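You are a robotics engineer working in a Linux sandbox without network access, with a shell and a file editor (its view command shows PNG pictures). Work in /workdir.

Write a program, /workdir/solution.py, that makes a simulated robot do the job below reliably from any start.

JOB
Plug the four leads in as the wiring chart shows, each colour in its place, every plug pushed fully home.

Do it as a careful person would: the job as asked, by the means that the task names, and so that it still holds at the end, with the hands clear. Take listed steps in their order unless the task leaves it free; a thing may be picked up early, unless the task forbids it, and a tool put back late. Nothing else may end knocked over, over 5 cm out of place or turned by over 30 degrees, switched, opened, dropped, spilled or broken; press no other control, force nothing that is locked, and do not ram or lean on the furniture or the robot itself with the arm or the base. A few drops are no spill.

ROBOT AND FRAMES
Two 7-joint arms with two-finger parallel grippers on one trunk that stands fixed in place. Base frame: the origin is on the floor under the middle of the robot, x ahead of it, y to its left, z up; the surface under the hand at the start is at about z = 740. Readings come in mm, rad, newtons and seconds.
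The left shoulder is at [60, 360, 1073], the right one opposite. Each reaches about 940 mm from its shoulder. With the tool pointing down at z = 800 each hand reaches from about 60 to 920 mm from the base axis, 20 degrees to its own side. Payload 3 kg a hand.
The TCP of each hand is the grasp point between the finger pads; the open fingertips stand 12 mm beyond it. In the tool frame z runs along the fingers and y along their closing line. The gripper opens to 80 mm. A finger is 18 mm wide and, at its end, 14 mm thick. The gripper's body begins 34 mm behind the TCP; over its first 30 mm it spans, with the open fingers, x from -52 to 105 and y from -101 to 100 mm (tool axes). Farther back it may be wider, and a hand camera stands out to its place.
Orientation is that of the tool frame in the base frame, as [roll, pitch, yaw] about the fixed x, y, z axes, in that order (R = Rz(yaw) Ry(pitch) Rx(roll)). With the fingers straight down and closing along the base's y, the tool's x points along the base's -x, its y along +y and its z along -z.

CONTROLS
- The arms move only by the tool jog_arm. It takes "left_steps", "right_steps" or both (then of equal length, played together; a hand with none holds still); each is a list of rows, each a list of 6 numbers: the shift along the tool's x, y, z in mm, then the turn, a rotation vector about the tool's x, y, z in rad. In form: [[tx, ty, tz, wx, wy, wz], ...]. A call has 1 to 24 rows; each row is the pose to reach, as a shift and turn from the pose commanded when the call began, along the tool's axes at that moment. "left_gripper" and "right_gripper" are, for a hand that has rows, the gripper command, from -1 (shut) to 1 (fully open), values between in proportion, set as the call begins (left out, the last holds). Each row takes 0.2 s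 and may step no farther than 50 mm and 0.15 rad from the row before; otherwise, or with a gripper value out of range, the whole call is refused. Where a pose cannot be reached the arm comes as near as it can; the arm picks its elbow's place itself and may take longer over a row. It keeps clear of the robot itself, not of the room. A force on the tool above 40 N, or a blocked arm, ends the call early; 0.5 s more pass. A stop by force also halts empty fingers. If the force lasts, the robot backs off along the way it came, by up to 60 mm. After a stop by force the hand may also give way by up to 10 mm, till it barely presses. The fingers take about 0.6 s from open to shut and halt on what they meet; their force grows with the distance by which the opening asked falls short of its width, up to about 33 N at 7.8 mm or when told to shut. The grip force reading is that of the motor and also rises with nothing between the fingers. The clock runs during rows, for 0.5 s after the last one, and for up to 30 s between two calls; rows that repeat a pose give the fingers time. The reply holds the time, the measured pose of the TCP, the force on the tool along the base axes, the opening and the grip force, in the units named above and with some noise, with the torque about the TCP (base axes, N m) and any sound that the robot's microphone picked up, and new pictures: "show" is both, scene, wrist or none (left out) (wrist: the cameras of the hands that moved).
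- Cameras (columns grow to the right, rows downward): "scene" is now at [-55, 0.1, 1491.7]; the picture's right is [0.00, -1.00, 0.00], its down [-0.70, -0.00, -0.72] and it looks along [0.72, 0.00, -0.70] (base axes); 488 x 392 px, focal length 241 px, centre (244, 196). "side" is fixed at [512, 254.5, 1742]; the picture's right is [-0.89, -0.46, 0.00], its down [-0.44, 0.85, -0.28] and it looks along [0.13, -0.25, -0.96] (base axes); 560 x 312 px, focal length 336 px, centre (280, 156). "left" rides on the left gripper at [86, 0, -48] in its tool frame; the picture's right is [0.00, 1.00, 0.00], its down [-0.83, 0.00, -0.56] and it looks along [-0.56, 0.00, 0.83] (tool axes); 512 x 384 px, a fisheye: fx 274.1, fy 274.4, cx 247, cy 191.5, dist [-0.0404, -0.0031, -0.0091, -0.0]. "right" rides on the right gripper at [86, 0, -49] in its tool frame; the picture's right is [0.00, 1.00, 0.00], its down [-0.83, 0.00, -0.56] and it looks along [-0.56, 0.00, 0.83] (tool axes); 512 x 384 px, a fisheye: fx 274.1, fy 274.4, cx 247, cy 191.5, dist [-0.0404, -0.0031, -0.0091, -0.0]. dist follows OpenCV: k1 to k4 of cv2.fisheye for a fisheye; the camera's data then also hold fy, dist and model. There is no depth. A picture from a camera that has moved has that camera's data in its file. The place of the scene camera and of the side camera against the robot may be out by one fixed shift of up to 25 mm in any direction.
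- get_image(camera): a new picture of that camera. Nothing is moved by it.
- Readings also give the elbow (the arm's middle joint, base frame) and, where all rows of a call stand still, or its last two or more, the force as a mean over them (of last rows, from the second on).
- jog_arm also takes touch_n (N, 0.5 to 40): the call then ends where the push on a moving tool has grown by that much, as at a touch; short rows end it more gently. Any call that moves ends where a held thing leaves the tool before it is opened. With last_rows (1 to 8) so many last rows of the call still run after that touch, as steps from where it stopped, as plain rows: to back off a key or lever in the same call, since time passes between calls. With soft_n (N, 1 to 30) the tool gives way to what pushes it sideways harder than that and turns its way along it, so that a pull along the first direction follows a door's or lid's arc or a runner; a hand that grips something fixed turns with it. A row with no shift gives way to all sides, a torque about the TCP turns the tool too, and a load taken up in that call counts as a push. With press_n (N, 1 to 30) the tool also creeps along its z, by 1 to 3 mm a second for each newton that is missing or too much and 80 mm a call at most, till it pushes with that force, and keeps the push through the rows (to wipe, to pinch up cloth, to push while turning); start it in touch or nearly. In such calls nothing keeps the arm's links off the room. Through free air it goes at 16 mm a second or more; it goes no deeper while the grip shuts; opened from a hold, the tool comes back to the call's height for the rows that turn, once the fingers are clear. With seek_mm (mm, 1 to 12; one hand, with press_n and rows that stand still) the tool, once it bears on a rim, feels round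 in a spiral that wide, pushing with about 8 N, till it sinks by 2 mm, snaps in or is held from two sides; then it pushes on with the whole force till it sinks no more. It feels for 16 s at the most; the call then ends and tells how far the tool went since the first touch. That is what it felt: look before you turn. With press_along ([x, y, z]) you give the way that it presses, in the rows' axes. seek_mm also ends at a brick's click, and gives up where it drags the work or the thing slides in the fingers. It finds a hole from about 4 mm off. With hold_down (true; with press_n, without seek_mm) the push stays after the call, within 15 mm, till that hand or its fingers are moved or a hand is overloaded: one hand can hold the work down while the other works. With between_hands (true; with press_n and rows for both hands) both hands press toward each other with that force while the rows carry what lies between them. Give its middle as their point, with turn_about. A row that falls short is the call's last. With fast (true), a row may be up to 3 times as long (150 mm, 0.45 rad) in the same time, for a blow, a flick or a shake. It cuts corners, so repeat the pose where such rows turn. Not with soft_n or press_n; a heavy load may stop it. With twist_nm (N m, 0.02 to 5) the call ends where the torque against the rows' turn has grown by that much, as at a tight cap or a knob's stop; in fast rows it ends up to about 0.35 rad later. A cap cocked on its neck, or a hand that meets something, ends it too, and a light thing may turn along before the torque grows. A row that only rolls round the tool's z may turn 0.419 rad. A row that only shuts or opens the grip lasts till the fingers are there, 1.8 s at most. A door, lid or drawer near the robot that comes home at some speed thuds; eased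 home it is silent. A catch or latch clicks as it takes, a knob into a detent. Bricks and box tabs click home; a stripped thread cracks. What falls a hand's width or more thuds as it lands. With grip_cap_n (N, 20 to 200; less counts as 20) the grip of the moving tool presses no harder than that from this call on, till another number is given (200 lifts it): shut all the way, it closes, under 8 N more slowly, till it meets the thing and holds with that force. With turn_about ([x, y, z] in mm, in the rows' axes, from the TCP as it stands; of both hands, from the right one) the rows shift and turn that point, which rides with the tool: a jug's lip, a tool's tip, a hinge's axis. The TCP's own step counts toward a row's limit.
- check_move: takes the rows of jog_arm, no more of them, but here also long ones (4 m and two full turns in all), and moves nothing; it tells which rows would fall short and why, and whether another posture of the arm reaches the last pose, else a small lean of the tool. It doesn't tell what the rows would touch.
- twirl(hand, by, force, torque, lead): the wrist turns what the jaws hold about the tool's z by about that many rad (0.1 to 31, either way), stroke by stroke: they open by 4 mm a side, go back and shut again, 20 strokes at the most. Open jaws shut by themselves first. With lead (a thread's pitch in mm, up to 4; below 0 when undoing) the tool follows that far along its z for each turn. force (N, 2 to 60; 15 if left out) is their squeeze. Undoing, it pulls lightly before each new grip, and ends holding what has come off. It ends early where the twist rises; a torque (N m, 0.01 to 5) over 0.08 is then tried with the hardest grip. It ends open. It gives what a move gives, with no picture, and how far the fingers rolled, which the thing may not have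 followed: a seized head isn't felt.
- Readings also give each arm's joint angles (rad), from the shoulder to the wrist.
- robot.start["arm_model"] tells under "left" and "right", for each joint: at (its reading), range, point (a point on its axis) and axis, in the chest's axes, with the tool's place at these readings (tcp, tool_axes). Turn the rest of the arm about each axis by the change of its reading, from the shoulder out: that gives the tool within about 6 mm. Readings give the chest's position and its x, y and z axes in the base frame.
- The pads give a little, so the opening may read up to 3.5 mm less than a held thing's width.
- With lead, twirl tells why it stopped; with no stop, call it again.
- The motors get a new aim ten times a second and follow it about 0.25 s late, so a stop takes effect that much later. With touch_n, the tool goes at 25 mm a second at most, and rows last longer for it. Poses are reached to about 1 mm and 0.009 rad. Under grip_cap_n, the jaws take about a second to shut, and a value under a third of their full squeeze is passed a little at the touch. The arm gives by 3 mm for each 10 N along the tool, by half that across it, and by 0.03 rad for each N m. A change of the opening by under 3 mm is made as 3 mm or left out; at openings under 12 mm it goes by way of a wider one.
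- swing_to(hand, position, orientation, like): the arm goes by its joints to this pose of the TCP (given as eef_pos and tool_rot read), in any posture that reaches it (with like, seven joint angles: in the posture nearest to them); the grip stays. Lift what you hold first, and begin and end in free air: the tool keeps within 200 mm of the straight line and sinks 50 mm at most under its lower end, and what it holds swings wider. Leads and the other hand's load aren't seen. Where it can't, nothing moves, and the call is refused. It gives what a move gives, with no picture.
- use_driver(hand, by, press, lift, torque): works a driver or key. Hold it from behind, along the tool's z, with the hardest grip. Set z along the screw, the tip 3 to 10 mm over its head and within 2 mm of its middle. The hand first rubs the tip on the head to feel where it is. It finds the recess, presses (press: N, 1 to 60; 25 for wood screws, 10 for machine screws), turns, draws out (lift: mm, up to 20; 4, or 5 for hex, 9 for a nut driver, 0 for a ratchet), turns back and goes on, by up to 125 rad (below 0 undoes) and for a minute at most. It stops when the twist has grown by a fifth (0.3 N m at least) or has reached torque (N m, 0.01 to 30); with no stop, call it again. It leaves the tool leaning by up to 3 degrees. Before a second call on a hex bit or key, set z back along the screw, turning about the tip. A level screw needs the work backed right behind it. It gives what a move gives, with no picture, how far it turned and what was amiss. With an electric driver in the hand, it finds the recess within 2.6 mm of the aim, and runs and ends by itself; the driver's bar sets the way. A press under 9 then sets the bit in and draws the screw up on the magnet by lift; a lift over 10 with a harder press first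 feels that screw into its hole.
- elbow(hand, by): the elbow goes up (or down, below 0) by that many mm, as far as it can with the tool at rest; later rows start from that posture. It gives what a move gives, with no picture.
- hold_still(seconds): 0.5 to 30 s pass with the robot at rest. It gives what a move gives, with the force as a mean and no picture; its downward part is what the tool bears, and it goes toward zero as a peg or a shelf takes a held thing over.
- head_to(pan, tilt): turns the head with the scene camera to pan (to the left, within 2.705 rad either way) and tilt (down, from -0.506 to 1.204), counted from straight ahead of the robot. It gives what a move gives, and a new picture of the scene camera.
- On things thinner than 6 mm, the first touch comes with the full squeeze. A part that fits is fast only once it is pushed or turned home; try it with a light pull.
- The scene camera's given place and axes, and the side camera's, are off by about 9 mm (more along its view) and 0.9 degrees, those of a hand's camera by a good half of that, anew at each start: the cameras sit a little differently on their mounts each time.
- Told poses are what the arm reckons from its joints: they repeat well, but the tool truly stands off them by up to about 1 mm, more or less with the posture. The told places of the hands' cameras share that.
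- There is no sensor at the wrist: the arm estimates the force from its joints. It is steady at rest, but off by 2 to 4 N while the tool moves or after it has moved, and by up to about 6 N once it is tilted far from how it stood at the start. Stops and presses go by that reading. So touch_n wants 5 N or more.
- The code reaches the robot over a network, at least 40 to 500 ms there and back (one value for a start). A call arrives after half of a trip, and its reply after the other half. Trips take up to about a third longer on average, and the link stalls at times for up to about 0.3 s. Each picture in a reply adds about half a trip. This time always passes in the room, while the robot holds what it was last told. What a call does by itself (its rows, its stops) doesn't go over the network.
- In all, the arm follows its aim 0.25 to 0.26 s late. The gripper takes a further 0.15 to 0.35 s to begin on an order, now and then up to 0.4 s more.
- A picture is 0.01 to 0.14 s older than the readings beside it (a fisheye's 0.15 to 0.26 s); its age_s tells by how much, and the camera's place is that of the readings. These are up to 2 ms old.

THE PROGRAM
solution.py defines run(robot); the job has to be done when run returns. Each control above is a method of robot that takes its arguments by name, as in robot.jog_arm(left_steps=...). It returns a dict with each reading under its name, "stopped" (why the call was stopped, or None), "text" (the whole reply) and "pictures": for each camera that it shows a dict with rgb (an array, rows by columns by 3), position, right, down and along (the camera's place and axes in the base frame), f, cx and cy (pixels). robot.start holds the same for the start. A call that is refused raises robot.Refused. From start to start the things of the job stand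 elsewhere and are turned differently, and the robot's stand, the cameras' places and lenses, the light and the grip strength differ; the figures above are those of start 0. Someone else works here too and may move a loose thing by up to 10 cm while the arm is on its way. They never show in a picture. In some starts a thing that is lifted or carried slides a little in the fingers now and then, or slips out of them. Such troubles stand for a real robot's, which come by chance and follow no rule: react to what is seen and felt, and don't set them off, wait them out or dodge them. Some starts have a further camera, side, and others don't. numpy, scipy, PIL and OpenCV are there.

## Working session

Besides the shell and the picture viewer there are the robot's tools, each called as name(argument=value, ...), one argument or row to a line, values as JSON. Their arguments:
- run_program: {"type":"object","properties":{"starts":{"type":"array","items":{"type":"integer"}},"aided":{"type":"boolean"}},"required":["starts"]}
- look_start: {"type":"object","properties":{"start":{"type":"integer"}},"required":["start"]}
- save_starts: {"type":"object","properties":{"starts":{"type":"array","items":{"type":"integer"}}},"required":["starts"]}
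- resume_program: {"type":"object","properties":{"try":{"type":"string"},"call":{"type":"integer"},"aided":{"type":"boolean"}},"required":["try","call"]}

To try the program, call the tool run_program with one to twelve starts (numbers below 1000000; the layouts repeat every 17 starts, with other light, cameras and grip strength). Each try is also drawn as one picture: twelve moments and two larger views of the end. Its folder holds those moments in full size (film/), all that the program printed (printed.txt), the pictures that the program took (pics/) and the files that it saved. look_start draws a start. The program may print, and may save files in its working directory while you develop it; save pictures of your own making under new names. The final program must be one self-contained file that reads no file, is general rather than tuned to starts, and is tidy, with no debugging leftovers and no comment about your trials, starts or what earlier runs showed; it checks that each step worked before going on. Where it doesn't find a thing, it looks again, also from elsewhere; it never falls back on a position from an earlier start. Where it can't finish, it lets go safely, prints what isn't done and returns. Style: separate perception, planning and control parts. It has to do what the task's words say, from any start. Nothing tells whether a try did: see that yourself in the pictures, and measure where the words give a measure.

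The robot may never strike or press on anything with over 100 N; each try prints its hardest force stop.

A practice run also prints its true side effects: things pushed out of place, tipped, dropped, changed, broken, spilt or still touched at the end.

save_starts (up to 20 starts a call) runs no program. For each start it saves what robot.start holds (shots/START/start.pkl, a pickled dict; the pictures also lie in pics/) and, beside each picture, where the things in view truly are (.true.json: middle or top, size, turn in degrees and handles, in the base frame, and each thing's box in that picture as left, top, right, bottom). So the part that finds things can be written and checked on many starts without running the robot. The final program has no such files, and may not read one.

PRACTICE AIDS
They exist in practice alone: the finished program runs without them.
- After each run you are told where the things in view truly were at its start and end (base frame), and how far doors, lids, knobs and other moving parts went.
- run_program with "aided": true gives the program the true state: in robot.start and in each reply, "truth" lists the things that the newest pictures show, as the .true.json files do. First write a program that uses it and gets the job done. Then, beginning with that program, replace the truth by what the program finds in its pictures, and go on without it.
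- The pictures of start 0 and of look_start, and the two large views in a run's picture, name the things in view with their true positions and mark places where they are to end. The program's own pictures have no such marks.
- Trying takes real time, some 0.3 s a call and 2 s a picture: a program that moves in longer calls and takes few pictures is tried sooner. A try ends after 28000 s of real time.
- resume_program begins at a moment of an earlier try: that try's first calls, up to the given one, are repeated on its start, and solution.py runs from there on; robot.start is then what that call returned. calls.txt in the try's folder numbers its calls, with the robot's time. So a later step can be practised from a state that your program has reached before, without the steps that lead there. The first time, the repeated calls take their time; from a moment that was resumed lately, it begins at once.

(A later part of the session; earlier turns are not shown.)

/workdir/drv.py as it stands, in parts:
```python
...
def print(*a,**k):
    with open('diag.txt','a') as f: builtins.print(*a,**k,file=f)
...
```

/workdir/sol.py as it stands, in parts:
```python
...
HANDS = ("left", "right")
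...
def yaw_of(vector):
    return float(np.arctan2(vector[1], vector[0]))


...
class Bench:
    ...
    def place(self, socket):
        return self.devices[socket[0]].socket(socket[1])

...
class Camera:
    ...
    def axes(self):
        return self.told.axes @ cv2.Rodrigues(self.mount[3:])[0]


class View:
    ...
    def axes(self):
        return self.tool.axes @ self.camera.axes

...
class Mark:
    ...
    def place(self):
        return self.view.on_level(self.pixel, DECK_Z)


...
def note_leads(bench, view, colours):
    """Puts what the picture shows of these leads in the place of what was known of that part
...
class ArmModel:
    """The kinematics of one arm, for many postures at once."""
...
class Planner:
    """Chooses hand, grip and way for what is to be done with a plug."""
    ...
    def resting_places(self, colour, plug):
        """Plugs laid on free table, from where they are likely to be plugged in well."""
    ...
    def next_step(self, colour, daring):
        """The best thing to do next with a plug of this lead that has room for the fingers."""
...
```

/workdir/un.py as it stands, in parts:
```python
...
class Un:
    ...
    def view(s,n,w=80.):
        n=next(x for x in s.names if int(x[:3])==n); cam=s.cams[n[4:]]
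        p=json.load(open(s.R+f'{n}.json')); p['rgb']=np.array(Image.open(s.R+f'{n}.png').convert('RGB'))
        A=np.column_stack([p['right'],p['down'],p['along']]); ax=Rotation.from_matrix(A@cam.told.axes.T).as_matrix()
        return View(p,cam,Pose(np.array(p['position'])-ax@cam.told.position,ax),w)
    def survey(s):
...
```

```bash
cd /workdir && ls runs/032_start79530 runs/032_start79530/pics | head -150 | tr '\n' ' '; cat runs/032_start79530/printed.txt; sed -n 60,125p runs/032_start79530/calls.txt | cut -c1-220; cat drv.py use_drv.sh drvf.py; cat parts/p2c_leads.py
```

```text
runs/032_start79530: calls.txt film film.png pics printed.txt solution.py  runs/032_start79530/pics: 000_left.json 000_left.png 000_right.json 000_right.png 000_scene.json 000_scene.png 000_side.json 000_side.png 005_right.json 005_right.png 007_right.json 007_right.png 012_right.json 012_right.png 016_right.json 016_right.png 018_right.json 018_right.png 025_left.json 025_left.png 028_left.json 028_left.png 033_left.json 033_left.png 037_left.json 037_left.png 040_left.json 040_left.png 042_left.json 042_left.png 045_left.json 045_left.png 052_right.json 052_right.png 054_right.json 054_right.png 063_right.json 063_right.png 078_right.json 078_right.png 080_right.json 080_right.png 083_right.json 083_right.png 091_right.json 091_right.png 097_right.json 097_right.png 103_right.json 103_right.png 106_right.json 106_right.png 125_right.json 125_right.png 127_right.json 127_right.png 133_left.json 133_left.png 135_left.json 135_left.png 167_right.json 167_right.png 170_right.json 170_right.png 177_right.json 177_right.png 188_right.json 188_right.png 190_right.json 190_right.png 193_right.json 193_right.png 209_right.json 209_right.png 213_right.json 213_right.png 217_right.json 217_right.png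 224_left.json 224_left.png 235_left.json 235_left.png 241_left.json 241_left.png 244_left.json 244_left.png 246_left.json 246_left.png 260_left.json 260_left.png 262_left.json 262_left.png 264_left.json 264_left.png 273_left.json 273_left.png 281_right.json 281_right.png 283_right.json 283_right.png 308_right.json 308_right.png 314_left.json 314_left.png 316_left.json 316_left.png 323_left.json 323_left.png 335_left.json 335_left.png 337_left.json 337_left.png 339_left.json 339_left.png 347_left.json 347_left.png 352_left.json 352_left.png 357_left.json 357_left.png 359_left.json 359_left.png 377_left.json 377_left.png 380_left.json 380_left.png 382_left.json 382_left.png 396_left.json 396_left.png 398_left.json 398_left.png 400_left.json 400_left.png 407_left.json 407_left.png 416_right.json 416_right.png 418_right.json 418_right.png 425_right.json Setback: stopped in row 1 (right hand): the force on the tool passed its limit at 40 N (the readings are from after the stop); the commanded pose is now the measured one
Setback: stopped in row 1 (right hand): the force on the tool passed its limit at 43 N (the readings are from after the stop); the commanded pose is now the measured one
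Setback: no plug can be taken
Setback: stopped in row 1 (right hand): the force on the tool passed its limit at 40 N (the readings are from after the stop); the commanded pose is now the measured one
Setback: stopped in row 1 (right hand): the force on the tool passed its limit at 45 N (the readings are from after the stop); the commanded pose is now the measured one
Setback: no plug can be taken
Setback: stopped in row 1 (right hand): the force on the tool passed its limit at 40 N (the readings are from after the stop); the commanded pose is now the measured one
Setback: stopped in row 1 (right hand): the force on the tool passed its limit at 44 N (the readings are from after the stop); the commanded pose is now the measured one
Setback: no plug can be taken
Not done: no GREEN plug is in STROBE 3 IN
60 108.9 s get_image
61 110.3 s swing_to
62 110.5 s get_image
63 111.8 s swing_to
64 111.9 s get_image
65 114.0 s swing_to
66 116.7 s jog_arm
67 120.1 s jog_arm
68 122.7 s jog_arm
69 124.4 s jog_arm
70 125.8 s jog_arm
71 126.0 s get_image
72 128.0 s swing_to
73 129.8 s swing_to
74 131.7 s swing_to
75 133.3 s jog_arm
76 133.4 s get_image
77 137.5 s swing_to
78 139.5 s swing_to
79 141.5 s swing_to
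80 143.6 s swing_to
81 143.7 s get_image
82 145.6 s jog_arm
83 145.7 s get_image
84 147.4 s jog_arm
85 148.9 s jog_arm
86 150.2 s jog_arm
87 151.1 s jog_arm
88 153.9 s jog_arm
89 155.2 s jog_arm
90 156.3 s jog_arm
91 158.9 s swing_to
92 159.7 s jog_arm
93 162.6 s jog_arm
94 164.2 s jog_arm
95 165.5 s jog_arm
96 167.8 s swing_to
97 170.3 s swing_to
98 171.9 s jog_arm
99 172.0 s get_image
100 174.4 s swing_to
101 174.6 s get_image
102 179.1 s swing_to
103 181.2 s swing_to
104 184.1 s swing_to
105 186.2 s swing_to
106 186.4 s get_image
107 188.3 s jog_arm
108 188.5 s get_image
109 190.2 s jog_arm
110 192.3 s jog_arm
111 193.7 s jog_arm
112 194.6 s jog_arm
113 197.7 s jog_arm
114 199.1 s jog_arm
115 200.2 s jog_arm
116 201.4 s swing_to
117 202.9 s swing_to
118 204.2 s swing_to
119 207.1 s swing_to
120 208.1 s swing_to
121 210.3 s hold_still
122 211.4 s swing_to
123 212.7 s swing_to
124 214.0 s swing_to
125 214.9 s swing_to
"""aided driver: the real program with diagnostics from the truth"""
import sys,time
sys.path.insert(0,'/workdir')
import sol
from sol import *
from dev import Logged
from tb import NM,NAMES,WIR,true_plug
L=None
import builtins
def print(*a,**k):
    with open('diag.txt','a') as f: builtins.print(*a,**k,file=f)
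def both(*a): print(*a); builtins.print(*a)
sol.print=both
def plugs(c): return [t for t in L.truth or [] if t['name']==c.lower()+' plug']
def near(c,p):
    T=plugs(c)
    return min(T,key=lambda t:np.linalg.norm(t['centre']-p)) if T else None
def true_socket(sock):
    for t in L.truth or []:
        if NM.get(t['name'])==sock[0]:
            y=np.radians(t['yaw']+90); return Device(NAMES.get(t['name'],'STROBE'),at_height(np.array(t['centre'])-42.5*level(y),784),y).socket(sock[1])
def tag(): return f'[c{L.n} d{L.npic-1}]'
def wrap(a): return (a+np.pi)%(2*np.pi)-np.pi
def r1(v): return np.round(v,1)
H=sol.Handler
class DevHandler(H):
    def aim(s):
        p=s.plan; ref=s.bench.anchors(s.colour)
        print(tag(),s.colour,'lean %.2f skew %.2f'%(p.grip.lean,p.grip.skew),p.socket or ('move',p.grip.camera_ahead,(p.poses['rest'].position-(ref[0].middle if ref else 0))[:2].round()),p.hand,'cost %.1f'%p.route.cost,'yaw %.2f'%yaw_of(list(p.poses.values())[-1].axes[:,2]),'daring',s.planner.daring,'t',L.last['time'])
        G=H.aim(s); p=s.plan.plug; g=G.position; ax=level(yaw_of(G.axes[:,1]*(1 if p.axis@np.cross(G.axes[:,1],UP)>0 else -1))-np.pi/2-s.plan.grip.skew); p=Plug(at_height(g-GRIP_PLACE*s.plan.grip.lean/LEAN*ax,747 if g[2]<755 else g[2]),ax); t=near(s.colour,p.middle)
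        if t:
            q=true_plug(t); d=np.array(t['centre'])-p.point(11)
            print('   aim',tag(),'err along %.1f across %.1f up %.1f yaw %.0f tilt %d'%(d@p.axis,d@np.cross(UP,p.axis),d[2],np.degrees(wrap(2*(yaw_of(q.axis)-yaw_of(p.axis)))/2),t['tilt']),*(['rel',(p.middle-ref[0].middle)[:2].round(),'dir %.0f'%np.degrees(yaw_of(p.axis))] if ref else []))
        return G
    def sight(s):
        try: H.sight(s)
        finally:
            if L.truth:
                t=near(s.colour,s.rig.pose(s.hand).position); pose=s.rig.pose(s.hand); ts=true_socket(s.plan.socket)
                if s.hold is not None and t:
                    print('   sight',tag(),'theta %.1f'%np.degrees(np.arctan2(s.hold.axis[0],s.hold.axis[2])),'true tilt',t['tilt'],'centre err',r1(pose.to_tool(t['centre'])-s.hold.point(11)),'socket err',None if ts is None else r1((s.bench.place(s.plan.socket)-ts)[:2]),'w',s.rig.width(s.hand))
    def push_home(s):
        n=L.n; d=s.depth(); r=H.push_home(s)
        print('   push',tag(),'from %.1f'%d,'to %.1f'%s.depth(),'calls',L.n-n,r,s.rig.force(s.hand)); return r
    def enter(s,miss):
        n=L.n; r=H.enter(s,miss)
        if L.n-n>2 or not r: print('   enter calls',L.n-n,r,'depth %.1f'%s.depth())
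        return r
    def plug_in(s):
        H.plug_in(s); t=near(s.colour,s.bench.place(s.plan.socket))
        if t: print('   end',tag(),t['centre'],t['tilt'])
sol.Handler=DevHandler
S=sol.Scout
class DevScout(S):
    def survey(s):
        S.survey(s); print(tag(),'wiring ok',s.bench.wiring==WIR,sorted(s.bench.devices,key=lambda n:-s.bench.devices[n].origin[1])==['PEDAL','CONTROL','STROBE 1','STROBE 2','STROBE 3']); import pickle; pickle.dump({h:c.mount for h,c in s.rig.cameras.items()},open('mounts.pkl','wb'))
sol.Scout=DevScout
SH=sol.standing_height; HS=[]
def sh(v,c,p):
    r=SH(v,c,p); HS.append(None if r is None else round(float(r),1)); return r
sol.standing_height=sh
class DevJob(sol.Job):
    def step(s):
        try: sol.Job.step(s)
        except Setback as e:
            s.fails=getattr(s,'fails',0)+(3 if 'no plug' in str(e) else 1)
            if s.fails>11: raise Stop(str(e))
            print(tag(),end=' '); raise
class Stop(Exception): pass
def run(robot):
    global L
    L=Logged(robot); j=DevJob(L)
    try: j.run()
    except Stop as e: both('STOP',e)
    print('heights',HS)
    both('DONE',len(j.bench.plugged),'t',L.last['time'],'calls',L.n,'pics',L.npic)
    L.get_image(camera='scene')
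cd /workdir && python3 build.py && printf 'import sys\nsys.path.insert(0,"/workdir")\nfrom drv import run\n' > solution.py && python3 -c "import drv"
"""fault injection on top of drv"""
import drv, sol, pickle, numpy as np
from sol import *
from drv import print, tag
# by start: list of (number of the handler run, phase)
def run(robot):
    import json,random
    R_=random.Random(int(robot.start['pictures']['left']['rgb'].sum()))
    faults=[R_.choice(g) for g in json.load(open('/workdir/faults.json'))]; print('faults',faults)
    H=sol.Handler
    class FH(H):
        def drop(s,phase):
            key=('B' if s.bench.anchors(s.colour) else 'A')+':'+phase
            if s.plan.socket and key in faults:
                faults.remove(key); print(tag(),'DROP',key); s.rig.grip(s.hand,24.0); s.rig.wait(1.0); s.rig.grip(s.hand,0.0)
        def pick(s,pose):
            H.pick(s,pose); s.drop('lifted')
        def carry(s):
            f=s.rig.follow
            def follow(route,until):
                f(route,until)
                for n,p in s.plan.poses.items():
                    if p is until and n!='sight': s.drop(n)
            s.rig.follow=follow
            try: H.carry(s)
            finally: s.rig.follow=f
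        def enter(s,miss):
            f=s.rig.follow
            def follow(route,until): f(route,until); s.drop('hover')
            s.rig.follow=follow
            try: return H.enter(s,miss)
            finally: s.rig.follow=f
        def sight(s):
            s.drop('sight'); H.sight(s); s.drop('nearest')
    sol.Handler=FH
    S=sol.Scout
    class FS(S):
        def survey(s):
            S.survey(s); b=s.bench
            for f in faults:
                if isinstance(f,list):
                    n,dx,dy,r=f; d=np.array([dx,dy,0.]); R=rotation(UP*r)
                    if n in b.devices: b.devices[n].origin=b.devices[n].origin+d; b.devices[n].yaw+=r
                    else:
                        c=b.cords[n].mean(0); b.cords[n]=(b.cords[n]-c)@R.T+c+d; b.loose[n]=[Plug(R@(p.middle-c)+c+d,R@p.axis) for p in b.loose[n]]
    sol.Scout=FS
    try: drv.run(robot)
    finally: sol.Handler=H; sol.Scout=S


# ---- Leads

# The colours as (log red/green, log blue/green), less those of the table top.
COLOURS = {"YELLOW": (0.22, -1.05), "RED": (1.15, -0.15), "BLUE": (-0.38, 0.55), "GREEN": (-0.8, -0.7)}
LYING_Z = TABLE_Z + BARREL_RADIUS


def chroma(view):
    logs = np.log(blurred(view.rgb.astype(np.float32), 0.8) + 14.0)
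    return logs[..., ::2] - logs[..., 1:2]


def table_cast(view, middle):
    """The hue of the table top around this point, as this camera sees it."""
    grid = level_grid(at_height(middle, TABLE_Z), 0.0, 300.0, 300.0, 4.0)
    return np.median(view.sample(chroma(view), grid)[view.sample(view.clear, grid) > 0.5], 0)


def tint(view, colour):
    """How much of the colour each pixel has: about 1 on a thing of that colour."""
    hue, wanted = chroma(view) - view.camera.cast, np.array(COLOURS[colour], np.float32)
    along, across = hue @ wanted, hue @ np.array([-wanted[1], wanted[0]])
    return np.clip((along - np.abs(across)) / (wanted @ wanted), 0.0, 1.0)


def table_mask(view, blocks):
    """1 where the picture shows what lies on the table, 0 on the hand and the blocks."""
    mask = view.clear.copy()
    shares = np.array(list(itertools.product((-1, -0.5, 0, 0.5, 1), repeat=3)))
    for block in blocks:
        points = block.middle + (shares * (np.array(block.half) + 3.0)) @ rotation(UP * block.yaw).T
        points = points[(unit(points - view.position) @ view.axes[:, 2] > 0.0) & (points[:, 2] > TABLE_Z - 5)]
        if len(points):
            cv2.fillConvexPoly(mask, cv2.convexHull(view.project(points).astype(np.int32)), 0)
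    return mask


def lying_plug(view, shade, place):
    """The plug whose barrel lies near this place, and how sure it is which end is its pin."""
    step = 0.5
    for _ in range(3):
        grid = level_grid(place, 0.0, 64.0, 64.0, step)
        patch = blurred(view.sample(shade, grid), 0.7 / step)
        patch = cv2.morphologyEx(patch, cv2.MORPH_CLOSE, disc(11))      # over the shine
        solid = (patch > 0.5 * np.median(patch[56:73, 56:73])).astype(np.uint8)
        solid = cv2.morphologyEx(solid, cv2.MORPH_OPEN, disc(19))
        parts = cv2.connectedComponents(solid)[1]
        if not parts[64, 64]:
            return None, 0.0
        points = grid[parts == parts[64, 64]]
        place = points.mean(0)
    spread, axes = np.linalg.eigh(np.cov(points[:, :2].T))
    width, length = np.sqrt(12 * spread)
    if not (9.0 < width < 22.0 and 20.0 < length < 42.0):
        return None, 0.0
    plugs = [Plug(place, sign * np.r_[axes[:, 1], 0.0]) for sign in (1, -1)]
    votes = [pin_evidence(view, shade, plug) for plug in plugs]
    return plugs[int(np.argmax(votes))], abs(votes[0] - votes[1])


def pin_evidence(view, shade, plug):
    """Large if the cord leaves the plug behind its black boot and the pin stands out ahead."""
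    def strip(image, start, end, half):
        middle = plug.point((start + end) / 2)
        return view.sample(image, level_grid(middle, yaw_of(plug.axis), end - start, 2 * half, 1.0))
    cord = strip(shade, -46.0, -32.0, 9.0).max(1).mean() / strip(shade, -10.0, 10.0, 3.0).mean()
    boot = strip(view.grey, -25.0, -19.0, 4.0).min(1).mean()
    return min(cord, 0.7) - 0.5 * boot


def note_leads(bench, view, colours):
    """Puts what the picture shows of these leads in the place of what was known of that part
    of the table."""
    step, reach = 2.0, min(500.0, 2.0 * (view.position[2] - LYING_Z))
    mask = table_mask(view, bench.blocks())
    inner = cv2.erode(view.clear, disc(17), borderValue=0) * mask
    grid = level_grid(at_height(view.position, LYING_Z), 0.0, 800.0, 800.0, step)

    def shown(points, image):
        seen = view.sample(image, points) > 0.5
        return seen & (np.linalg.norm(points - view.position, axis=-1) < reach)

    def whole(plug):
        return shown(np.array([[plug.point(-20.0), plug.point(17.0)]]), inner).all()

    for colour in colours:
        shade = tint(view, colour)
        top = view.sample(shade * mask, grid) * shown(grid, mask)
        thick = blurred(top, 5.0 / step)
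        peaks = (thick > 0.47) & (thick == cv2.dilate(thick, np.ones((11, 11), np.uint8)))
        fits = [lying_plug(view, shade, place) for place in grid[peaks][np.argsort(-thick[peaks])]]
        fresh = [plug for plug, sureness in fits if sureness > 0.15 and whole(plug)]
        plugs = []
        for plug in fresh + [plug for plug in bench.loose.get(colour, []) if not whole(plug)]:
            if all(flat_distance(plug.middle, other.middle) > 12.0 for other in plugs):
                plugs.append(plug)
        bench.loose[colour] = plugs[:2]
        points = grid[(top > 0.2) & (top > blurred(top, 6.0 / step) + 0.1)]
        old = bench.cords.get(colour, points[:0])
        bench.cords[colour] = np.vstack([points, old[~shown(old[None], mask)[0]] if len(old) else old])


def placed_in_height(sightings):
    """The plug that has been seen, as if it lay flat, in pairs of a plug and an eye; or None if
    these disagree. Its cord may hold it off the table."""
    (first, _), (last, _) = sightings[0], sightings[-1]
    slopes = [(plug.middle - eye) / (LYING_Z - eye[2]) for plug, eye in (sightings[0], sightings[-1])]
    parting = slopes[0] - slopes[1]
    rise = max((last.middle - first.middle) @ parting / (parting @ parting + 0.003), 0.0)
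    middle = first.middle + rise * slopes[0]
    agreed = rise < 30.0 and flat_distance(middle, last.middle + rise * slopes[1]) < 6.0
    return Plug(middle, first.axis) if agreed else None
```

```bash
cd /workdir && python3 - <<'E'
from PIL import Image
R='runs/032_start79530/pics/'
n=['063_right','078_right','080_right','083_right','091_right','097_right']
ims=[Image.open(R+x+'.png').convert('RGB') for x in n]
M=Image.new('RGB',(512*3,384*2))
for i,im in enumerate(ims): M.paste(im,(512*(i%3),384*(i//3)))
M.save('v/a.png')
E
ls shots/79530; grep -n "get_image" runs/032_start79530/calls.txt | head -30 | tr '\n' ';'
```

```text
pics
start.pkl
4:4 8.0 s get_image;6:6 11.0 s get_image;9:9 17.6 s get_image;12:12 23.1 s get_image;14:14 26.7 s get_image;19:19 38.0 s get_image;21:21 41.2 s get_image;25:25 48.8 s get_image;28:28 54.4 s get_image;30:30 58.0 s get_image;32:32 61.8 s get_image;34:34 63.8 s get_image;39:39 78.0 s get_image;41:41 79.9 s get_image;48:48 89.6 s get_image;60:60 108.9 s get_image;62:62 110.5 s get_image;64:64 111.9 s get_image;71:71 126.0 s get_image;76:76 133.4 s get_image;81:81 143.7 s get_image;83:83 145.7 s get_image;99:99 172.0 s get_image;101:101 174.6 s get_image;106:106 186.4 s get_image;108:108 188.5 s get_image;136:136 242.9 s get_image;138:138 244.9 s get_image;145:145 254.8 s get_image;155:155 269.2 s get_image;
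```

View /workdir/v/a.png

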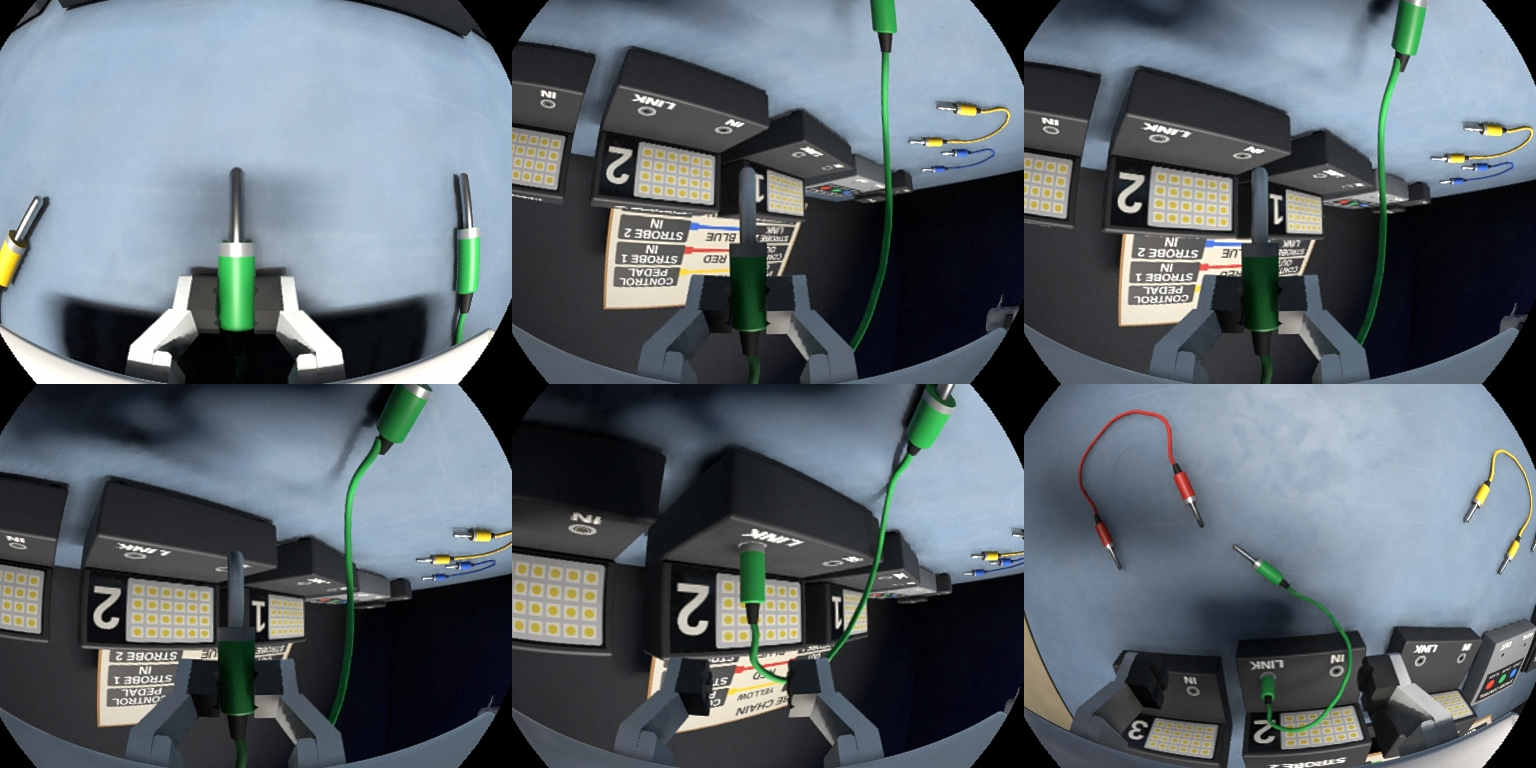

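```bash
cd /workdir && python3 - <<'E'
from PIL import Image
R='runs/032_start79530/pics/'
n=['103_right','106_right','125_right','127_right']
ims=[Image.open(R+x+'.png').convert('RGB') for x in n]
M=Image.new('RGB',(512*2,384*2))
for i,im in enumerate(ims): M.paste(im,(512*(i%2),384*(i//2)))
M.save('v/a.png')
E
mkdir -p runs/s79530 && cp shots/79530/start.pkl runs/s79530/ && python3 - <<'E'
from un import *
u=Un('032_start79530','s79530'); b=u.survey()
for n,d in b.devices.items(): print(n,d.origin,round(d.yaw,2))
b.wiring={'GREEN':(('STROBE 2','LINK'),('STROBE 3','IN')),'RED':(('CONTROL','OUT'),('STROBE 1','IN')),'YELLOW':(('PEDAL','OUT'),('CONTROL','PEDAL')),'BLUE':(('STROBE 1','LINK'),('STROBE 2','IN'))}
for n in [x for x in u.names[:10]]:
    note_leads(b,u.view(int(n[:3])),list(b.wiring))
b.plugged.add(('STROBE 2','LINK')); b.loose['GREEN']=[]; b.cords['GREEN']=np.zeros((0,3))
note_leads(b,u.view(97),list(b.wiring))
print(b.loose)
models={h:ArmModel(u.start,h) for h in HANDS}
P=Planner(b,models)
plan=P.next_step('GREEN',0.0)
print(plan.grip,plan.socket,plan.hand,plan.poses['rest'].position if not plan.socket else None, yaw_of(plan.poses['rest'].axes[:,1]))
print(b.place(('STROBE 2','LINK')))
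for l in P.resting_places('GREEN',b.loose['GREEN'][0])[:45:3]: print(l.middle,round(yaw_of(l.axis),2))
note_leads(b,u.view(125),list(b.wiring)); print(b.loose['GREEN'])
E
```

```text
STROBE 3 [ 735.31 -348.71  784.  ] 0.01
STROBE 1 [703.21  20.53 784.  ] -0.11
STROBE 2 [ 703.22 -173.86  784.  ] 0.07
CONTROL [721.99 218.04 784.  ] 0.07
PEDAL [689.31 357.62 784.  ] 0.0
{'GREEN': [Plug(middle=array([ 593.76, -209.43,  747.  ]), axis=array([-0.65, -0.76, -0.  ]))], 'RED': [Plug(middle=array([ 493.6, -300.5,  747. ]), axis=array([ 0.92,  0.4 , -0.  ])), Plug(middle=array([ 539.48, -412.04,  747.  ]), axis=array([ 0.91,  0.43, -0.  ]))], 'YELLOW': [Plug(middle=array([552.62, 166.38, 747.  ]), axis=array([ 0.6, -0.8, -0. ])), Plug(middle=array([481.66,  69.64, 747.  ]), axis=array([ 0.71, -0.7 , -0.  ]))], 'BLUE': [Plug(middle=array([508.87, 266.  , 747.  ]), axis=array([ 0.8, -0.6, -0. ])), Plug(middle=array([578.03, 364.6 , 747.  ]), axis=array([ 0.81, -0.59, -0.  ]))]}
Grip(lean=-0.3, skew=0.0, camera_ahead=False, offset=0.0) None right [ 473.36 -218.75  754.12] -1.5493375143335344
[ 706.2  -213.75  784.  ]
[ 474.89 -218.72  747.  ] -3.12
[ 474.89 -218.72  747.  ] -2.72
[ 474.89 -188.72  747.  ] 2.63
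[ 494.89 -188.72  747.  ] 3.02
[ 474.89 -158.72  747.  ] -2.98
[ 494.89 -158.72  747.  ] 2.89
[ 474.89 -188.72  747.  ] 2.23
[ 494.89 -188.72  747.  ] 2.62
[ 514.89 -188.72  747.  ] 3.01
[ 494.89 -218.72  747.  ] 2.77
[ 494.89 -218.72  747.  ] -2.32
[ 514.89 -218.72  747.  ] 2.77
[ 494.89 -128.72  747.  ] 2.36
[ 514.89 -128.72  747.  ] 2.72
[ 494.89 -338.72  747.  ] -2.61
[]
```

View /workdir/v/a.png

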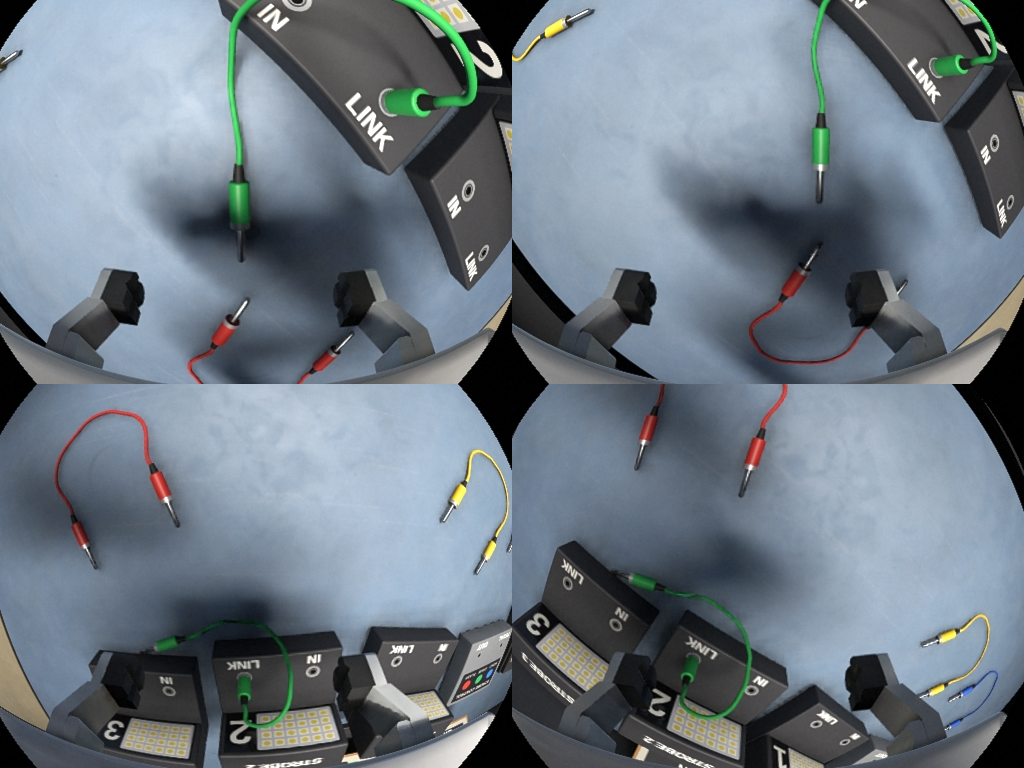

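```bash
cd /workdir && cat mv.py; ls runs | sed 's/_.*//' | uniq -c | tr '\n' ';'; for d in runs/02[3-9]* runs/03[01]*; do if [ -f $d/diag.txt ]; then echo "== $d"; grep -A3 "'move'" $d/diag.txt | grep -v "^--" | grep -E "move|rel" | cut -c1-150; fi; done | head -150
```

```text
"""when did the boxes move?"""
import pickle,numpy as np,sys,glob
np.set_printoptions(precision=1,suppress=True)
for run in sys.argv[1:]:
    last={}; print('==',run)
    for i in range(len(glob.glob(f'runs/{run}/d*.pkl'))):
        d=pickle.load(open(f'runs/{run}/d{i}.pkl','rb'))
        for t in d['truth'] or []:
            if 'plug' in t['name'] or 'yaw' not in t or 'lead' in t['name']: continue
            k=t['name']; v=np.r_[t['centre'],t['yaw']]
            if k in last and np.abs(v-last[k][1]).max()>2.5: print(f'd{last[k][0]}..d{i} c{d["call"]}',k,last[k][1],v)
            last[k]=i,v
      1 002;      1 003;      1 004;      1 005;      1 006;     12 008;      3 009;      2 010;      2 011;      2 012;      3 013;      3 014;      1 015;      2 016;      4 017;      4 018;      1 019;      2 020;      6 021;      6 022;      6 023;      6 024;     12 025;      6 026;      8 027;     12 028;      3 029;      1 030;      6 031;     12 032;      1 s79530;== runs/023_start0
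[c104 d25] RED lean -0.30 skew 0.00 ('move', False, array([674.,  47.])) right cost 0.5 yaw -3.14 daring 0.0 t 166.7
[c331 d63] BLUE lean -0.30 skew 0.00 ('move', False, array([-221.,   64.])) right cost 0.1 yaw -1.08 daring 0.0 t 517.7
   aim [c344 d65] err along 0.8 across -0.4 up 0.0 yaw 1 tilt 89 rel [-104.   -8.] dir 143
   aim [c364 d68] err along -0.8 across -0.6 up 0.0 yaw 2 tilt 89 rel [-177.   34.] dir 137
== runs/023_start11
[c74 d19] GREEN lean -0.30 skew 0.00 ('move', False, array([-235.,   38.])) right cost 0.3 yaw -0.96 daring 0.0 t 132.7
   aim [c83 d21] err along -0.7 across 0.1 up 0.0 yaw -1 tilt 90 rel [-114.   27.] dir -139
   aim [c104 d24] err along 0.7 across -0.9 up 0.0 yaw -0 tilt 90 rel [-162.   23.] dir -151
[c171 d36] BLUE lean -0.30 skew 0.00 ('move', False, array([-221.,  -65.])) left cost 0.2 yaw 1.08 daring 0.0 t 291.1
   aim [c180 d38] err along 1.2 across -2.3 up 0.0 yaw -1 tilt 90 rel [-117.  -22.] dir 145
   aim [c201 d41] err along 0.9 across -0.7 up 0.0 yaw -1 tilt 90 rel [-127.  -28.] dir 178
[c278 d53] RED lean -0.30 skew 0.00 ('move', False, array([-233.,  -47.])) left cost 0.2 yaw 0.99 daring 0.0 t 591.8
   aim [c287 d55] err along 0.4 across -1.4 up 0.0 yaw -2 tilt 89 rel [-69.  64.] dir 178
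   aim [c308 d58] err along -2.0 across -1.0 up 1.0 yaw -13 tilt 82 rel [-203.  -30.] dir -148
[c371 d70] YELLOW lean -0.30 skew 0.00 ('move', False, array([-216.,   98.])) left cost 0.1 yaw -1.22 daring 0.0 t 801.4
   aim [c379 d72] err along 1.5 across -0.4 up 0.0 yaw 1 tilt 90 rel [-66.  33.] dir 121
   aim [c400 d75] err along 1.7 across 0.3 up 0.0 yaw 1 tilt 90 rel [-164.   69.] dir 117
== runs/023_start13
[c34 d11] BLUE lean -0.30 skew 0.00 ('move', False, array([546.,  31.])) left cost 0.8 yaw -2.74 daring 0.0 t 70.2
[c282 d56] YELLOW lean -0.30 skew 0.00 ('move', False, array([576., 255.])) left cost 1.7 yaw -3.14 daring 0.0 t 640.3
[c298 d61] Setback: the YELLOW plug has been moved
== runs/023_start2
[c150 d33] BLUE lean -0.30 skew 0.40 ('move', False, array([-226.,  -50.])) left cost 0.1 yaw -0.58 daring 0.0 t 249.7
   aim [c162 d35] err along 2.4 across 1.2 up -8.6 yaw -5 tilt 86 rel [-107.  119.] dir 178
== runs/023_start4
[c105 d25] BLUE lean -0.30 skew 0.00 ('move', False, array([561., -46.])) left cost 0.7 yaw -3.14 daring 0.0 t 167.9
[c213 d41] RED lean 0.30 skew 0.00 ('move', True, array([574.,  90.])) right cost 2.7 yaw 0.00 daring 0.0 t 346.6
[c368 d66] BLUE lean -0.30 skew 0.00 ('move', False, array([-239.,  -57.])) right cost 0.1 yaw 0.24 daring 0.0 t 623.7
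   aim [c380 d69] err along 4.9 across 1.3 up -9.9 yaw -0 tilt 90 rel [-81.   4.] dir 152
   aim [c400 d72] err along 0.0 across -0.5 up 0.0 yaw 1 tilt 90 rel [-163.  -61.] dir 152
== runs/023_start9
== runs/024_start19
[c189 d39] BLUE lean -0.30 skew 0.00 ('move', False, array([-225.,  -50.])) left cost 0.1 yaw -0.58 daring 0.0 t 289.8
   aim [c201 d41] err along 0.7 across -0.5 up 0.0 yaw -1 tilt 89 rel [-101.  139.] dir 168
   aim [c229 d44] err along -0.5 across 1.2 up 1.0 yaw -7 tilt 82 rel [-172.  -40.] dir -129
[c376 d70] RED lean -0.30 skew 0.00 ('move', False, array([-228.,  -84.])) left cost 0.1 yaw 0.75 daring 0.0 t 608.1
   aim [c389 d72] err along -0.3 across -1.6 up 0.0 yaw -0 tilt 90 rel [-122.   32.] dir -139
   aim [c409 d75] err along -0.2 across 1.0 up 0.0 yaw -2 tilt 90 rel [-163.  -42.] dir -123
== runs/024_start22
[c152 d33] BLUE lean -0.30 skew 0.00 ('move', False, array([-233.,  -57.])) right cost 0.2 yaw 0.64 daring 0.0 t 267.2
   aim [c164 d35] err along -0.5 across -0.5 up 0.0 yaw 0 tilt 90 rel [-100.  -42.] dir 148
   aim [c186 d38] err along 1.1 across 0.5 up 0.0 yaw 1 tilt 90 rel [-152.  -47.] dir 152
[c325 d64] RED lean -0.30 skew 0.00 ('move', False, array([-239.,  -57.])) left cost 0.1 yaw 0.23 daring 0.0 t 558.2
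   aim [c334 d66] err along -1.0 across -0.2 up 0.0 yaw -2 tilt 89 rel [-124.   29.] dir -138
   aim [c354 d69] err along 0.8 across 1.0 up 0.0 yaw -0 tilt 90 rel [-157.  -24.] dir -126
== runs/024_start29
[c183 d41] GREEN lean -0.30 skew 0.00 ('move', False, array([-241.,  -25.])) right cost 0.2 yaw 0.10 daring 0.0 t 289.8
   aim [c193 d43] err along 0.4 across -0.0 up 0.0 yaw 0 tilt 90 rel [-111.   51.] dir -151
   aim [c215 d46] err along 1.9 across 0.5 up 0.0 yaw 1 tilt 90 rel [-155.   -5.] dir -134
[c319 d65] BLUE lean -0.30 skew 0.00 ('move', False, array([-244.,   41.])) right cost 0.1 yaw -0.16 daring 0.0 t 497.6
   aim [c332 d67] err along -1.1 across 0.2 up 1.0 yaw 12 tilt 81 rel [-113.   -3.] dir 125
   aim [c352 d70] err along 2.4 across 0.7 up 0.0 yaw 1 tilt 90 rel [-188.   16.] dir 142
== runs/024_start31
[c107 d25] BLUE lean -0.30 skew 0.00 ('move', False, array([628., -19.])) left cost 0.5 yaw -3.14 daring 0.0 t 189.5
[c176 d35] YELLOW lean -0.30 skew 0.00 ('move', False, array([-219., -116.])) left cost 0.5 yaw 0.49 daring 0.0 t 307.5
   aim [c185 d37] err along -0.4 across 0.1 up 1.0 yaw 13 tilt 82 rel [-105.  -19.] dir 129
   aim [c207 d40] err along 1.2 across -0.4 up 0.0 yaw 1 tilt 90 rel [-120.  -81.] dir 163
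[c352 d66] RED lean -0.30 skew 0.00 ('move', False, array([-246.,   18.])) left cost 0.1 yaw -0.07 daring 0.0 t 610.4
   aim [c365 d68] err along 0.1 across 0.4 up 0.0 yaw 1 tilt 90 rel [-91.  35.] dir -148
   aim [c386 d71] err along 1.0 across 0.5 up 0.0 yaw -0 tilt 90 rel [-154.   46.] dir -150
== runs/024_start32
[c299 d61] RED lean -0.79 skew 0.00 ('move', False, array([-231.,   61.])) left cost 0.9 yaw -1.05 daring 0.0 t 519.4
   aim [c311 d63] err along 0.6 across -0.9 up 0.0 yaw -2 tilt 90 rel [-68.  42.] dir -155
   aim [c335 d66] err along 0.8 across 0.1 up 0.0 yaw 0 tilt 90 rel [-171.   59.] dir -168
== runs/024_start33
== runs/025_start10729
[c309 d65] RED lean -0.30 skew 0.00 ('move', False, array([647.,  40.])) right cost 0.6 yaw -3.14 daring 0.0 t 613.4
[c389 d76] RED lean -0.30 skew 0.00 ('move', False, array([-231.,  -83.])) left cost 0.2 yaw 0.74 daring 0.0 t 769.5
   aim [c399 d78] err along -0.4 across 1.1 up 1.0 yaw 11 tilt 85 rel [-94. -40.] dir 138
   aim [c421 d81] err along 1.9 across 0.7 up 0.0 yaw 1 tilt 89 rel [-157.  -55.] dir 157
== runs/025_start11731
[c258 d53] RED lean -0.30 skew 0.00 ('move', False, array([566.,  56.])) right cost 1.1 yaw -3.14 daring 0.0 t 497.2
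== runs/025_start12737
[c107 d25] BLUE lean -0.30 skew 0.00 ('move', False, array([561., -46.])) left cost 0.7 yaw -3.14 daring 0.0 t 182.2
[c210 d41] RED lean -0.30 skew 0.00 ('move', False, array([577.,  90.])) right cost 0.9 yaw -3.14 daring 0.0 t 351.8
[c284 d52] RED lean -0.30 skew 0.00 ('move', False, array([-239.,  -59.])) left cost 0.2 yaw 0.24 daring 0.0 t 502.3
   aim [c294 d54] err along -0.4 across 0.6 up 0.0 yaw 2 tilt 90 rel [-72. -46.] dir 160
   aim [c316 d57] err along 1.7 across 1.4 up 0.0 yaw 1 tilt 89 rel [-167.  -50.] dir 161
[c383 d69] BLUE lean -0.30 skew 0.00 ('move', False, array([-240.,  -56.])) right cost 0.1 yaw 0.23 daring 0.0 t 656.1
   aim [c394 d71] err along 1.1 across -0.7 up 0.0 yaw 5 tilt 89 rel [-80. -35.] dir 152
   aim [c419 d74] err along 1.0 across 1.2 up 1.0 yaw 7 tilt 86 rel [-128.   59.] dir 111
== runs/025_start1701
[c258 d53] RED lean -0.30 skew 0.00 ('move', False, array([566.,  86.])) right cost 1.3 yaw -3.14 daring 0.0 t 460.2
== runs/025_start2703
[c122 d28] RED lean -0.30 skew 0.00 ('move', False, array([672.,  48.])) right cost 0.5 yaw -3.14 daring 0.0 t 192.1
[c197 d39] RED lean -0.79 skew 0.00 ('move', False, array([-229.,  -55.])) left cost 0.3 yaw 1.02 daring 0.0 t 311.9
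   aim [c206 d41] err along 1.6 across -1.1 up 0.0 yaw 3 tilt 89 rel [-69. -25.] dir 144
   aim [c230 d44] err along -1.0 across -0.6 up -10.3 yaw -0 tilt 90 rel [-174.  -52.] dir 165
[c374 d72] BLUE lean -0.30 skew 0.00 ('move', False, array([-219.,   94.])) right cost 0.1 yaw -1.20 daring 0.0 t 575.7
   aim [c388 d74] err along -0.5 across -3.4 up 1.0 yaw -3 tilt 88 rel [-99. -19.] dir 151
   aim [c409 d77] err along -0.1 across 1.3 up 0.0 yaw -8 tilt 88 rel [-200.   81.] dir 149
== runs/025_start3709
[c220 d47] BLUE lean -0.30 skew 0.00 ('move', False, array([-229.,  -88.])) left cost 0.1 yaw -0.03 daring 0.0 t 375.7
   aim [c232 d49] err along 0.8 across -0.2 up 0.0 yaw -0 tilt 90 rel [-104.   57.] dir -152
   aim [c255 d52] err along 0.6 across -0.7 up 0.0 yaw -1 tilt 90 rel [-163.  -60.] dir -121
[c277 d56] GREEN lean -0.30 skew 0.00 ('move', False, array([ 587., -135.])) right cost 1.0 yaw -3.14 daring 0.0 t 476.9
[c351 d67] GREEN lean -0.30 skew 0.00 ('move', False, array([-234.,   -9.])) right cost 0.1 yaw 0.04 daring 0.0 t 630.4
   aim [c362 d69] err along 1.3 across -0.0 up 1.0 yaw 6 tilt 87 rel [-96. -42.] dir 142
   aim [c383 d72] err along 2.8 across 0.4 up 0.0 yaw 2 tilt 89 rel [-139.  -19.] dir 139
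== runs/025_start4711
[c113 d25] GREEN lean -0.30 skew 0.00 ('move', False, array([-240.,   23.])) right cost 0.1 yaw -0.10 daring 0.0 t 179.6
   aim [c122 d27] err along -0.2 across 1.2 up 0.0 yaw -0 tilt 90 rel [-117.   17.] dir 164
   aim [c143 d30] err along 0.5 across 0.4 up 0.0 yaw 0 tilt 90 rel [-128.   18.] dir 164
[c208 d42] BLUE lean -0.30 skew 0.00 ('move', False, array([-225.,  -50.])) left cost 0.1 yaw -0.58 daring 0.0 t 327.2
   aim [c219 d44] err along 0.0 across -1.1 up 1.0 yaw -2 tilt 87 rel [-93. 141.] dir 164
   aim [c248 d47] err along 0.7 across -0.3 up 1.0 yaw -5 tilt 84 rel [-172.  -46.] dir -134
[c385 d73] RED lean -0.30 skew 0.00 ('move', False, array([-231.,  -82.])) left cost 0.1 yaw 0.74 daring 0.0 t 604.8
   aim [c398 d75] err along -1.1 across -1.0 up 0.0 yaw -0 tilt 90 rel [-118.   27.] dir -136
   aim [c418 d78] err along 0.9 across 0.0 up 0.0 yaw -0 tilt 90 rel [-158.  -40.] dir -123
== runs/025_start5713
[c105 d25] BLUE lean -0.30 skew 0.00 ('move', False, array([598., -44.])) left cost 0.6 yaw -3.14 daring 0.0 t 170.8
[c212 d41] RED lean -0.30 skew 0.00 ('move', False, array([566.,  56.])) right cost 1.1 yaw -3.14 daring 0.0 t 340.3
[c366 d66] BLUE lean -0.30 skew 0.00 ('move', False, array([-240.,  -48.])) right cost 0.2 yaw -0.20 daring 0.0 t 607.5
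   aim [c376 d68] err along 0.2 across 0.2 up 1.0 yaw -4 tilt 86 rel [-117.    8.] dir -131
   aim [c397 d71] err along 1.6 across -0.4 up 0.0 yaw -1 tilt 90 rel [-166.  -35.] dir -129
== runs/025_start6717
[c152 d33] BLUE lean -0.30 skew 0.00 ('move', False, array([-227.,  -50.])) left cost 0.1 yaw -0.58 daring 0.0 t 239.9
   aim [c164 d35] err along -0.2 across 0.3 up 0.0 yaw -1 tilt 88 rel [-103.  137.] dir 169
   aim [c192 d38] err along -0.8 across -1.3 up -16.0 yaw -4 tilt 90 rel [-163.  -20.] dir -137
[c257 d50] YELLOW lean -0.30 skew 0.00 ('move', False, array([-233.,   83.])) left cost 0.2 yaw -0.34 daring 0.0 t 414.0
   aim [c266 d52] err along -1.7 across -0.0 up 1.0 yaw 20 tilt 81 rel [-67.  42.] dir 97
   aim [c286 d55] err along 0.3 across 0.3 up -7.4 yaw 13 tilt 81 rel [-120.   32.] dir 109
[c353 d67] RED lean -0.30 skew 0.00 ('move', False, array([-227.,  -85.])) left cost 0.1 yaw 0.76 daring 0.0 t 558.9
   aim [c366 d69] err along 0.0 across 1.2 up 0.0 yaw -1 tilt 89 rel [-120.   33.] dir -138
   aim [c386 d72] err along 1.7 across 0.2 up 0.0 yaw 0 tilt 90 rel [-158.  -45.] dir -123
== runs/025_start7719
[c257 d53] RED lean -0.30 skew 0.00 ('move', False, array([567.,  55.])) right cost 1.1 yaw -3.14 daring 0.0 t 504.6
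[c334 d64] RED lean -0.30 skew 0.00 ('move', False, array([-230.,  -85.])) left cost 0.2 yaw 0.36 daring 0.0 t 676.9
   aim [c344 d66] err along -0.1 across -1.3 up 0.0 yaw -1 tilt 89 rel [-87. -32.] dir 161
   aim [c365 d69] err along 1.2 across 0.2 up 0.0 yaw -0 tilt 90 rel [-171.  -76.] dir 173
== runs/025_start8721
[c74 d19] RED lean -0.30 skew 0.00 ('move', False, array([673.,  47.])) right cost 0.5 yaw -3.14 daring 0.0 t 131.6
[c153 d30] RED lean -0.30 skew 0.00 ('move', False, array([-230.,  -53.])) left cost 0.3 yaw 1.02 daring 0.0 t 259.0
   aim [c163 d32] err along -0.7 across -0.4 up 1.0 yaw 9 tilt 84 rel [-123.  -34.] dir 135
   aim [c185 d35] err along 1.2 across 0.5 up 0.0 yaw 1 tilt 90 rel [-151.  -35.] dir 153
[c358 d67] BLUE lean -0.30 skew 0.00 ('move', False, array([-219.,   94.])) right cost 0.1 yaw -1.20 daring 0.0 t 599.8
   aim [c374 d70] err along 1.7 across 0.6 up 0.0 yaw 2 tilt 90 rel [-90. -13.] dir 136
   aim [c395 d73] err along 1.3 across 0.5 up 0.0 yaw 3 tilt 89 rel [-178.   61.] dir 132
== runs/025_start9723
[c73 d19] YELLOW lean -0.30 skew 0.00 ('move', False, array([-231.,  -76.])) left cost 0.3 yaw 0.72 daring 0.0 t 127.9
   aim [c83 d21] err along -1.0 across -0.1 up 1.0 yaw 8 tilt 81 rel [-129.  -44.] dir 135
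   aim [c106 d24] err along 0.8 across 0.5 up 1.0 yaw 5 tilt 81 rel [-164.  -63.] dir 159
[c172 d36] RED lean -0.30 skew 0.00 ('move', False, array([-247.,    1.])) left cost 0.1 yaw -0.00 daring 0.0 t 284.9
   aim [c182 d38] err along -0.1 across 0.6 up 0.0 yaw 2 tilt 90 rel [-87. -50.] dir 164
   aim [c203 d41] err along 1.3 across 0.4 up 0.0 yaw 1 tilt 90 rel [-168.  -12.] dir 142
[c267 d53] GREEN lean -0.30 skew 0.00 ('move', False, array([-243.,  -13.])) right cost 0.1 yaw -0.35 daring 0.0 t 429.9
   aim [c279 d55] err along 0.3 across 1.0 up 0.0 yaw 1 tilt 90 rel [-103.  -31.] dir 144
   aim [c299 d58] err along 1.1 across -0.5 up 0.0 yaw 2 tilt 90 rel [-157.  -27.] dir 143
== runs/026_start207
```

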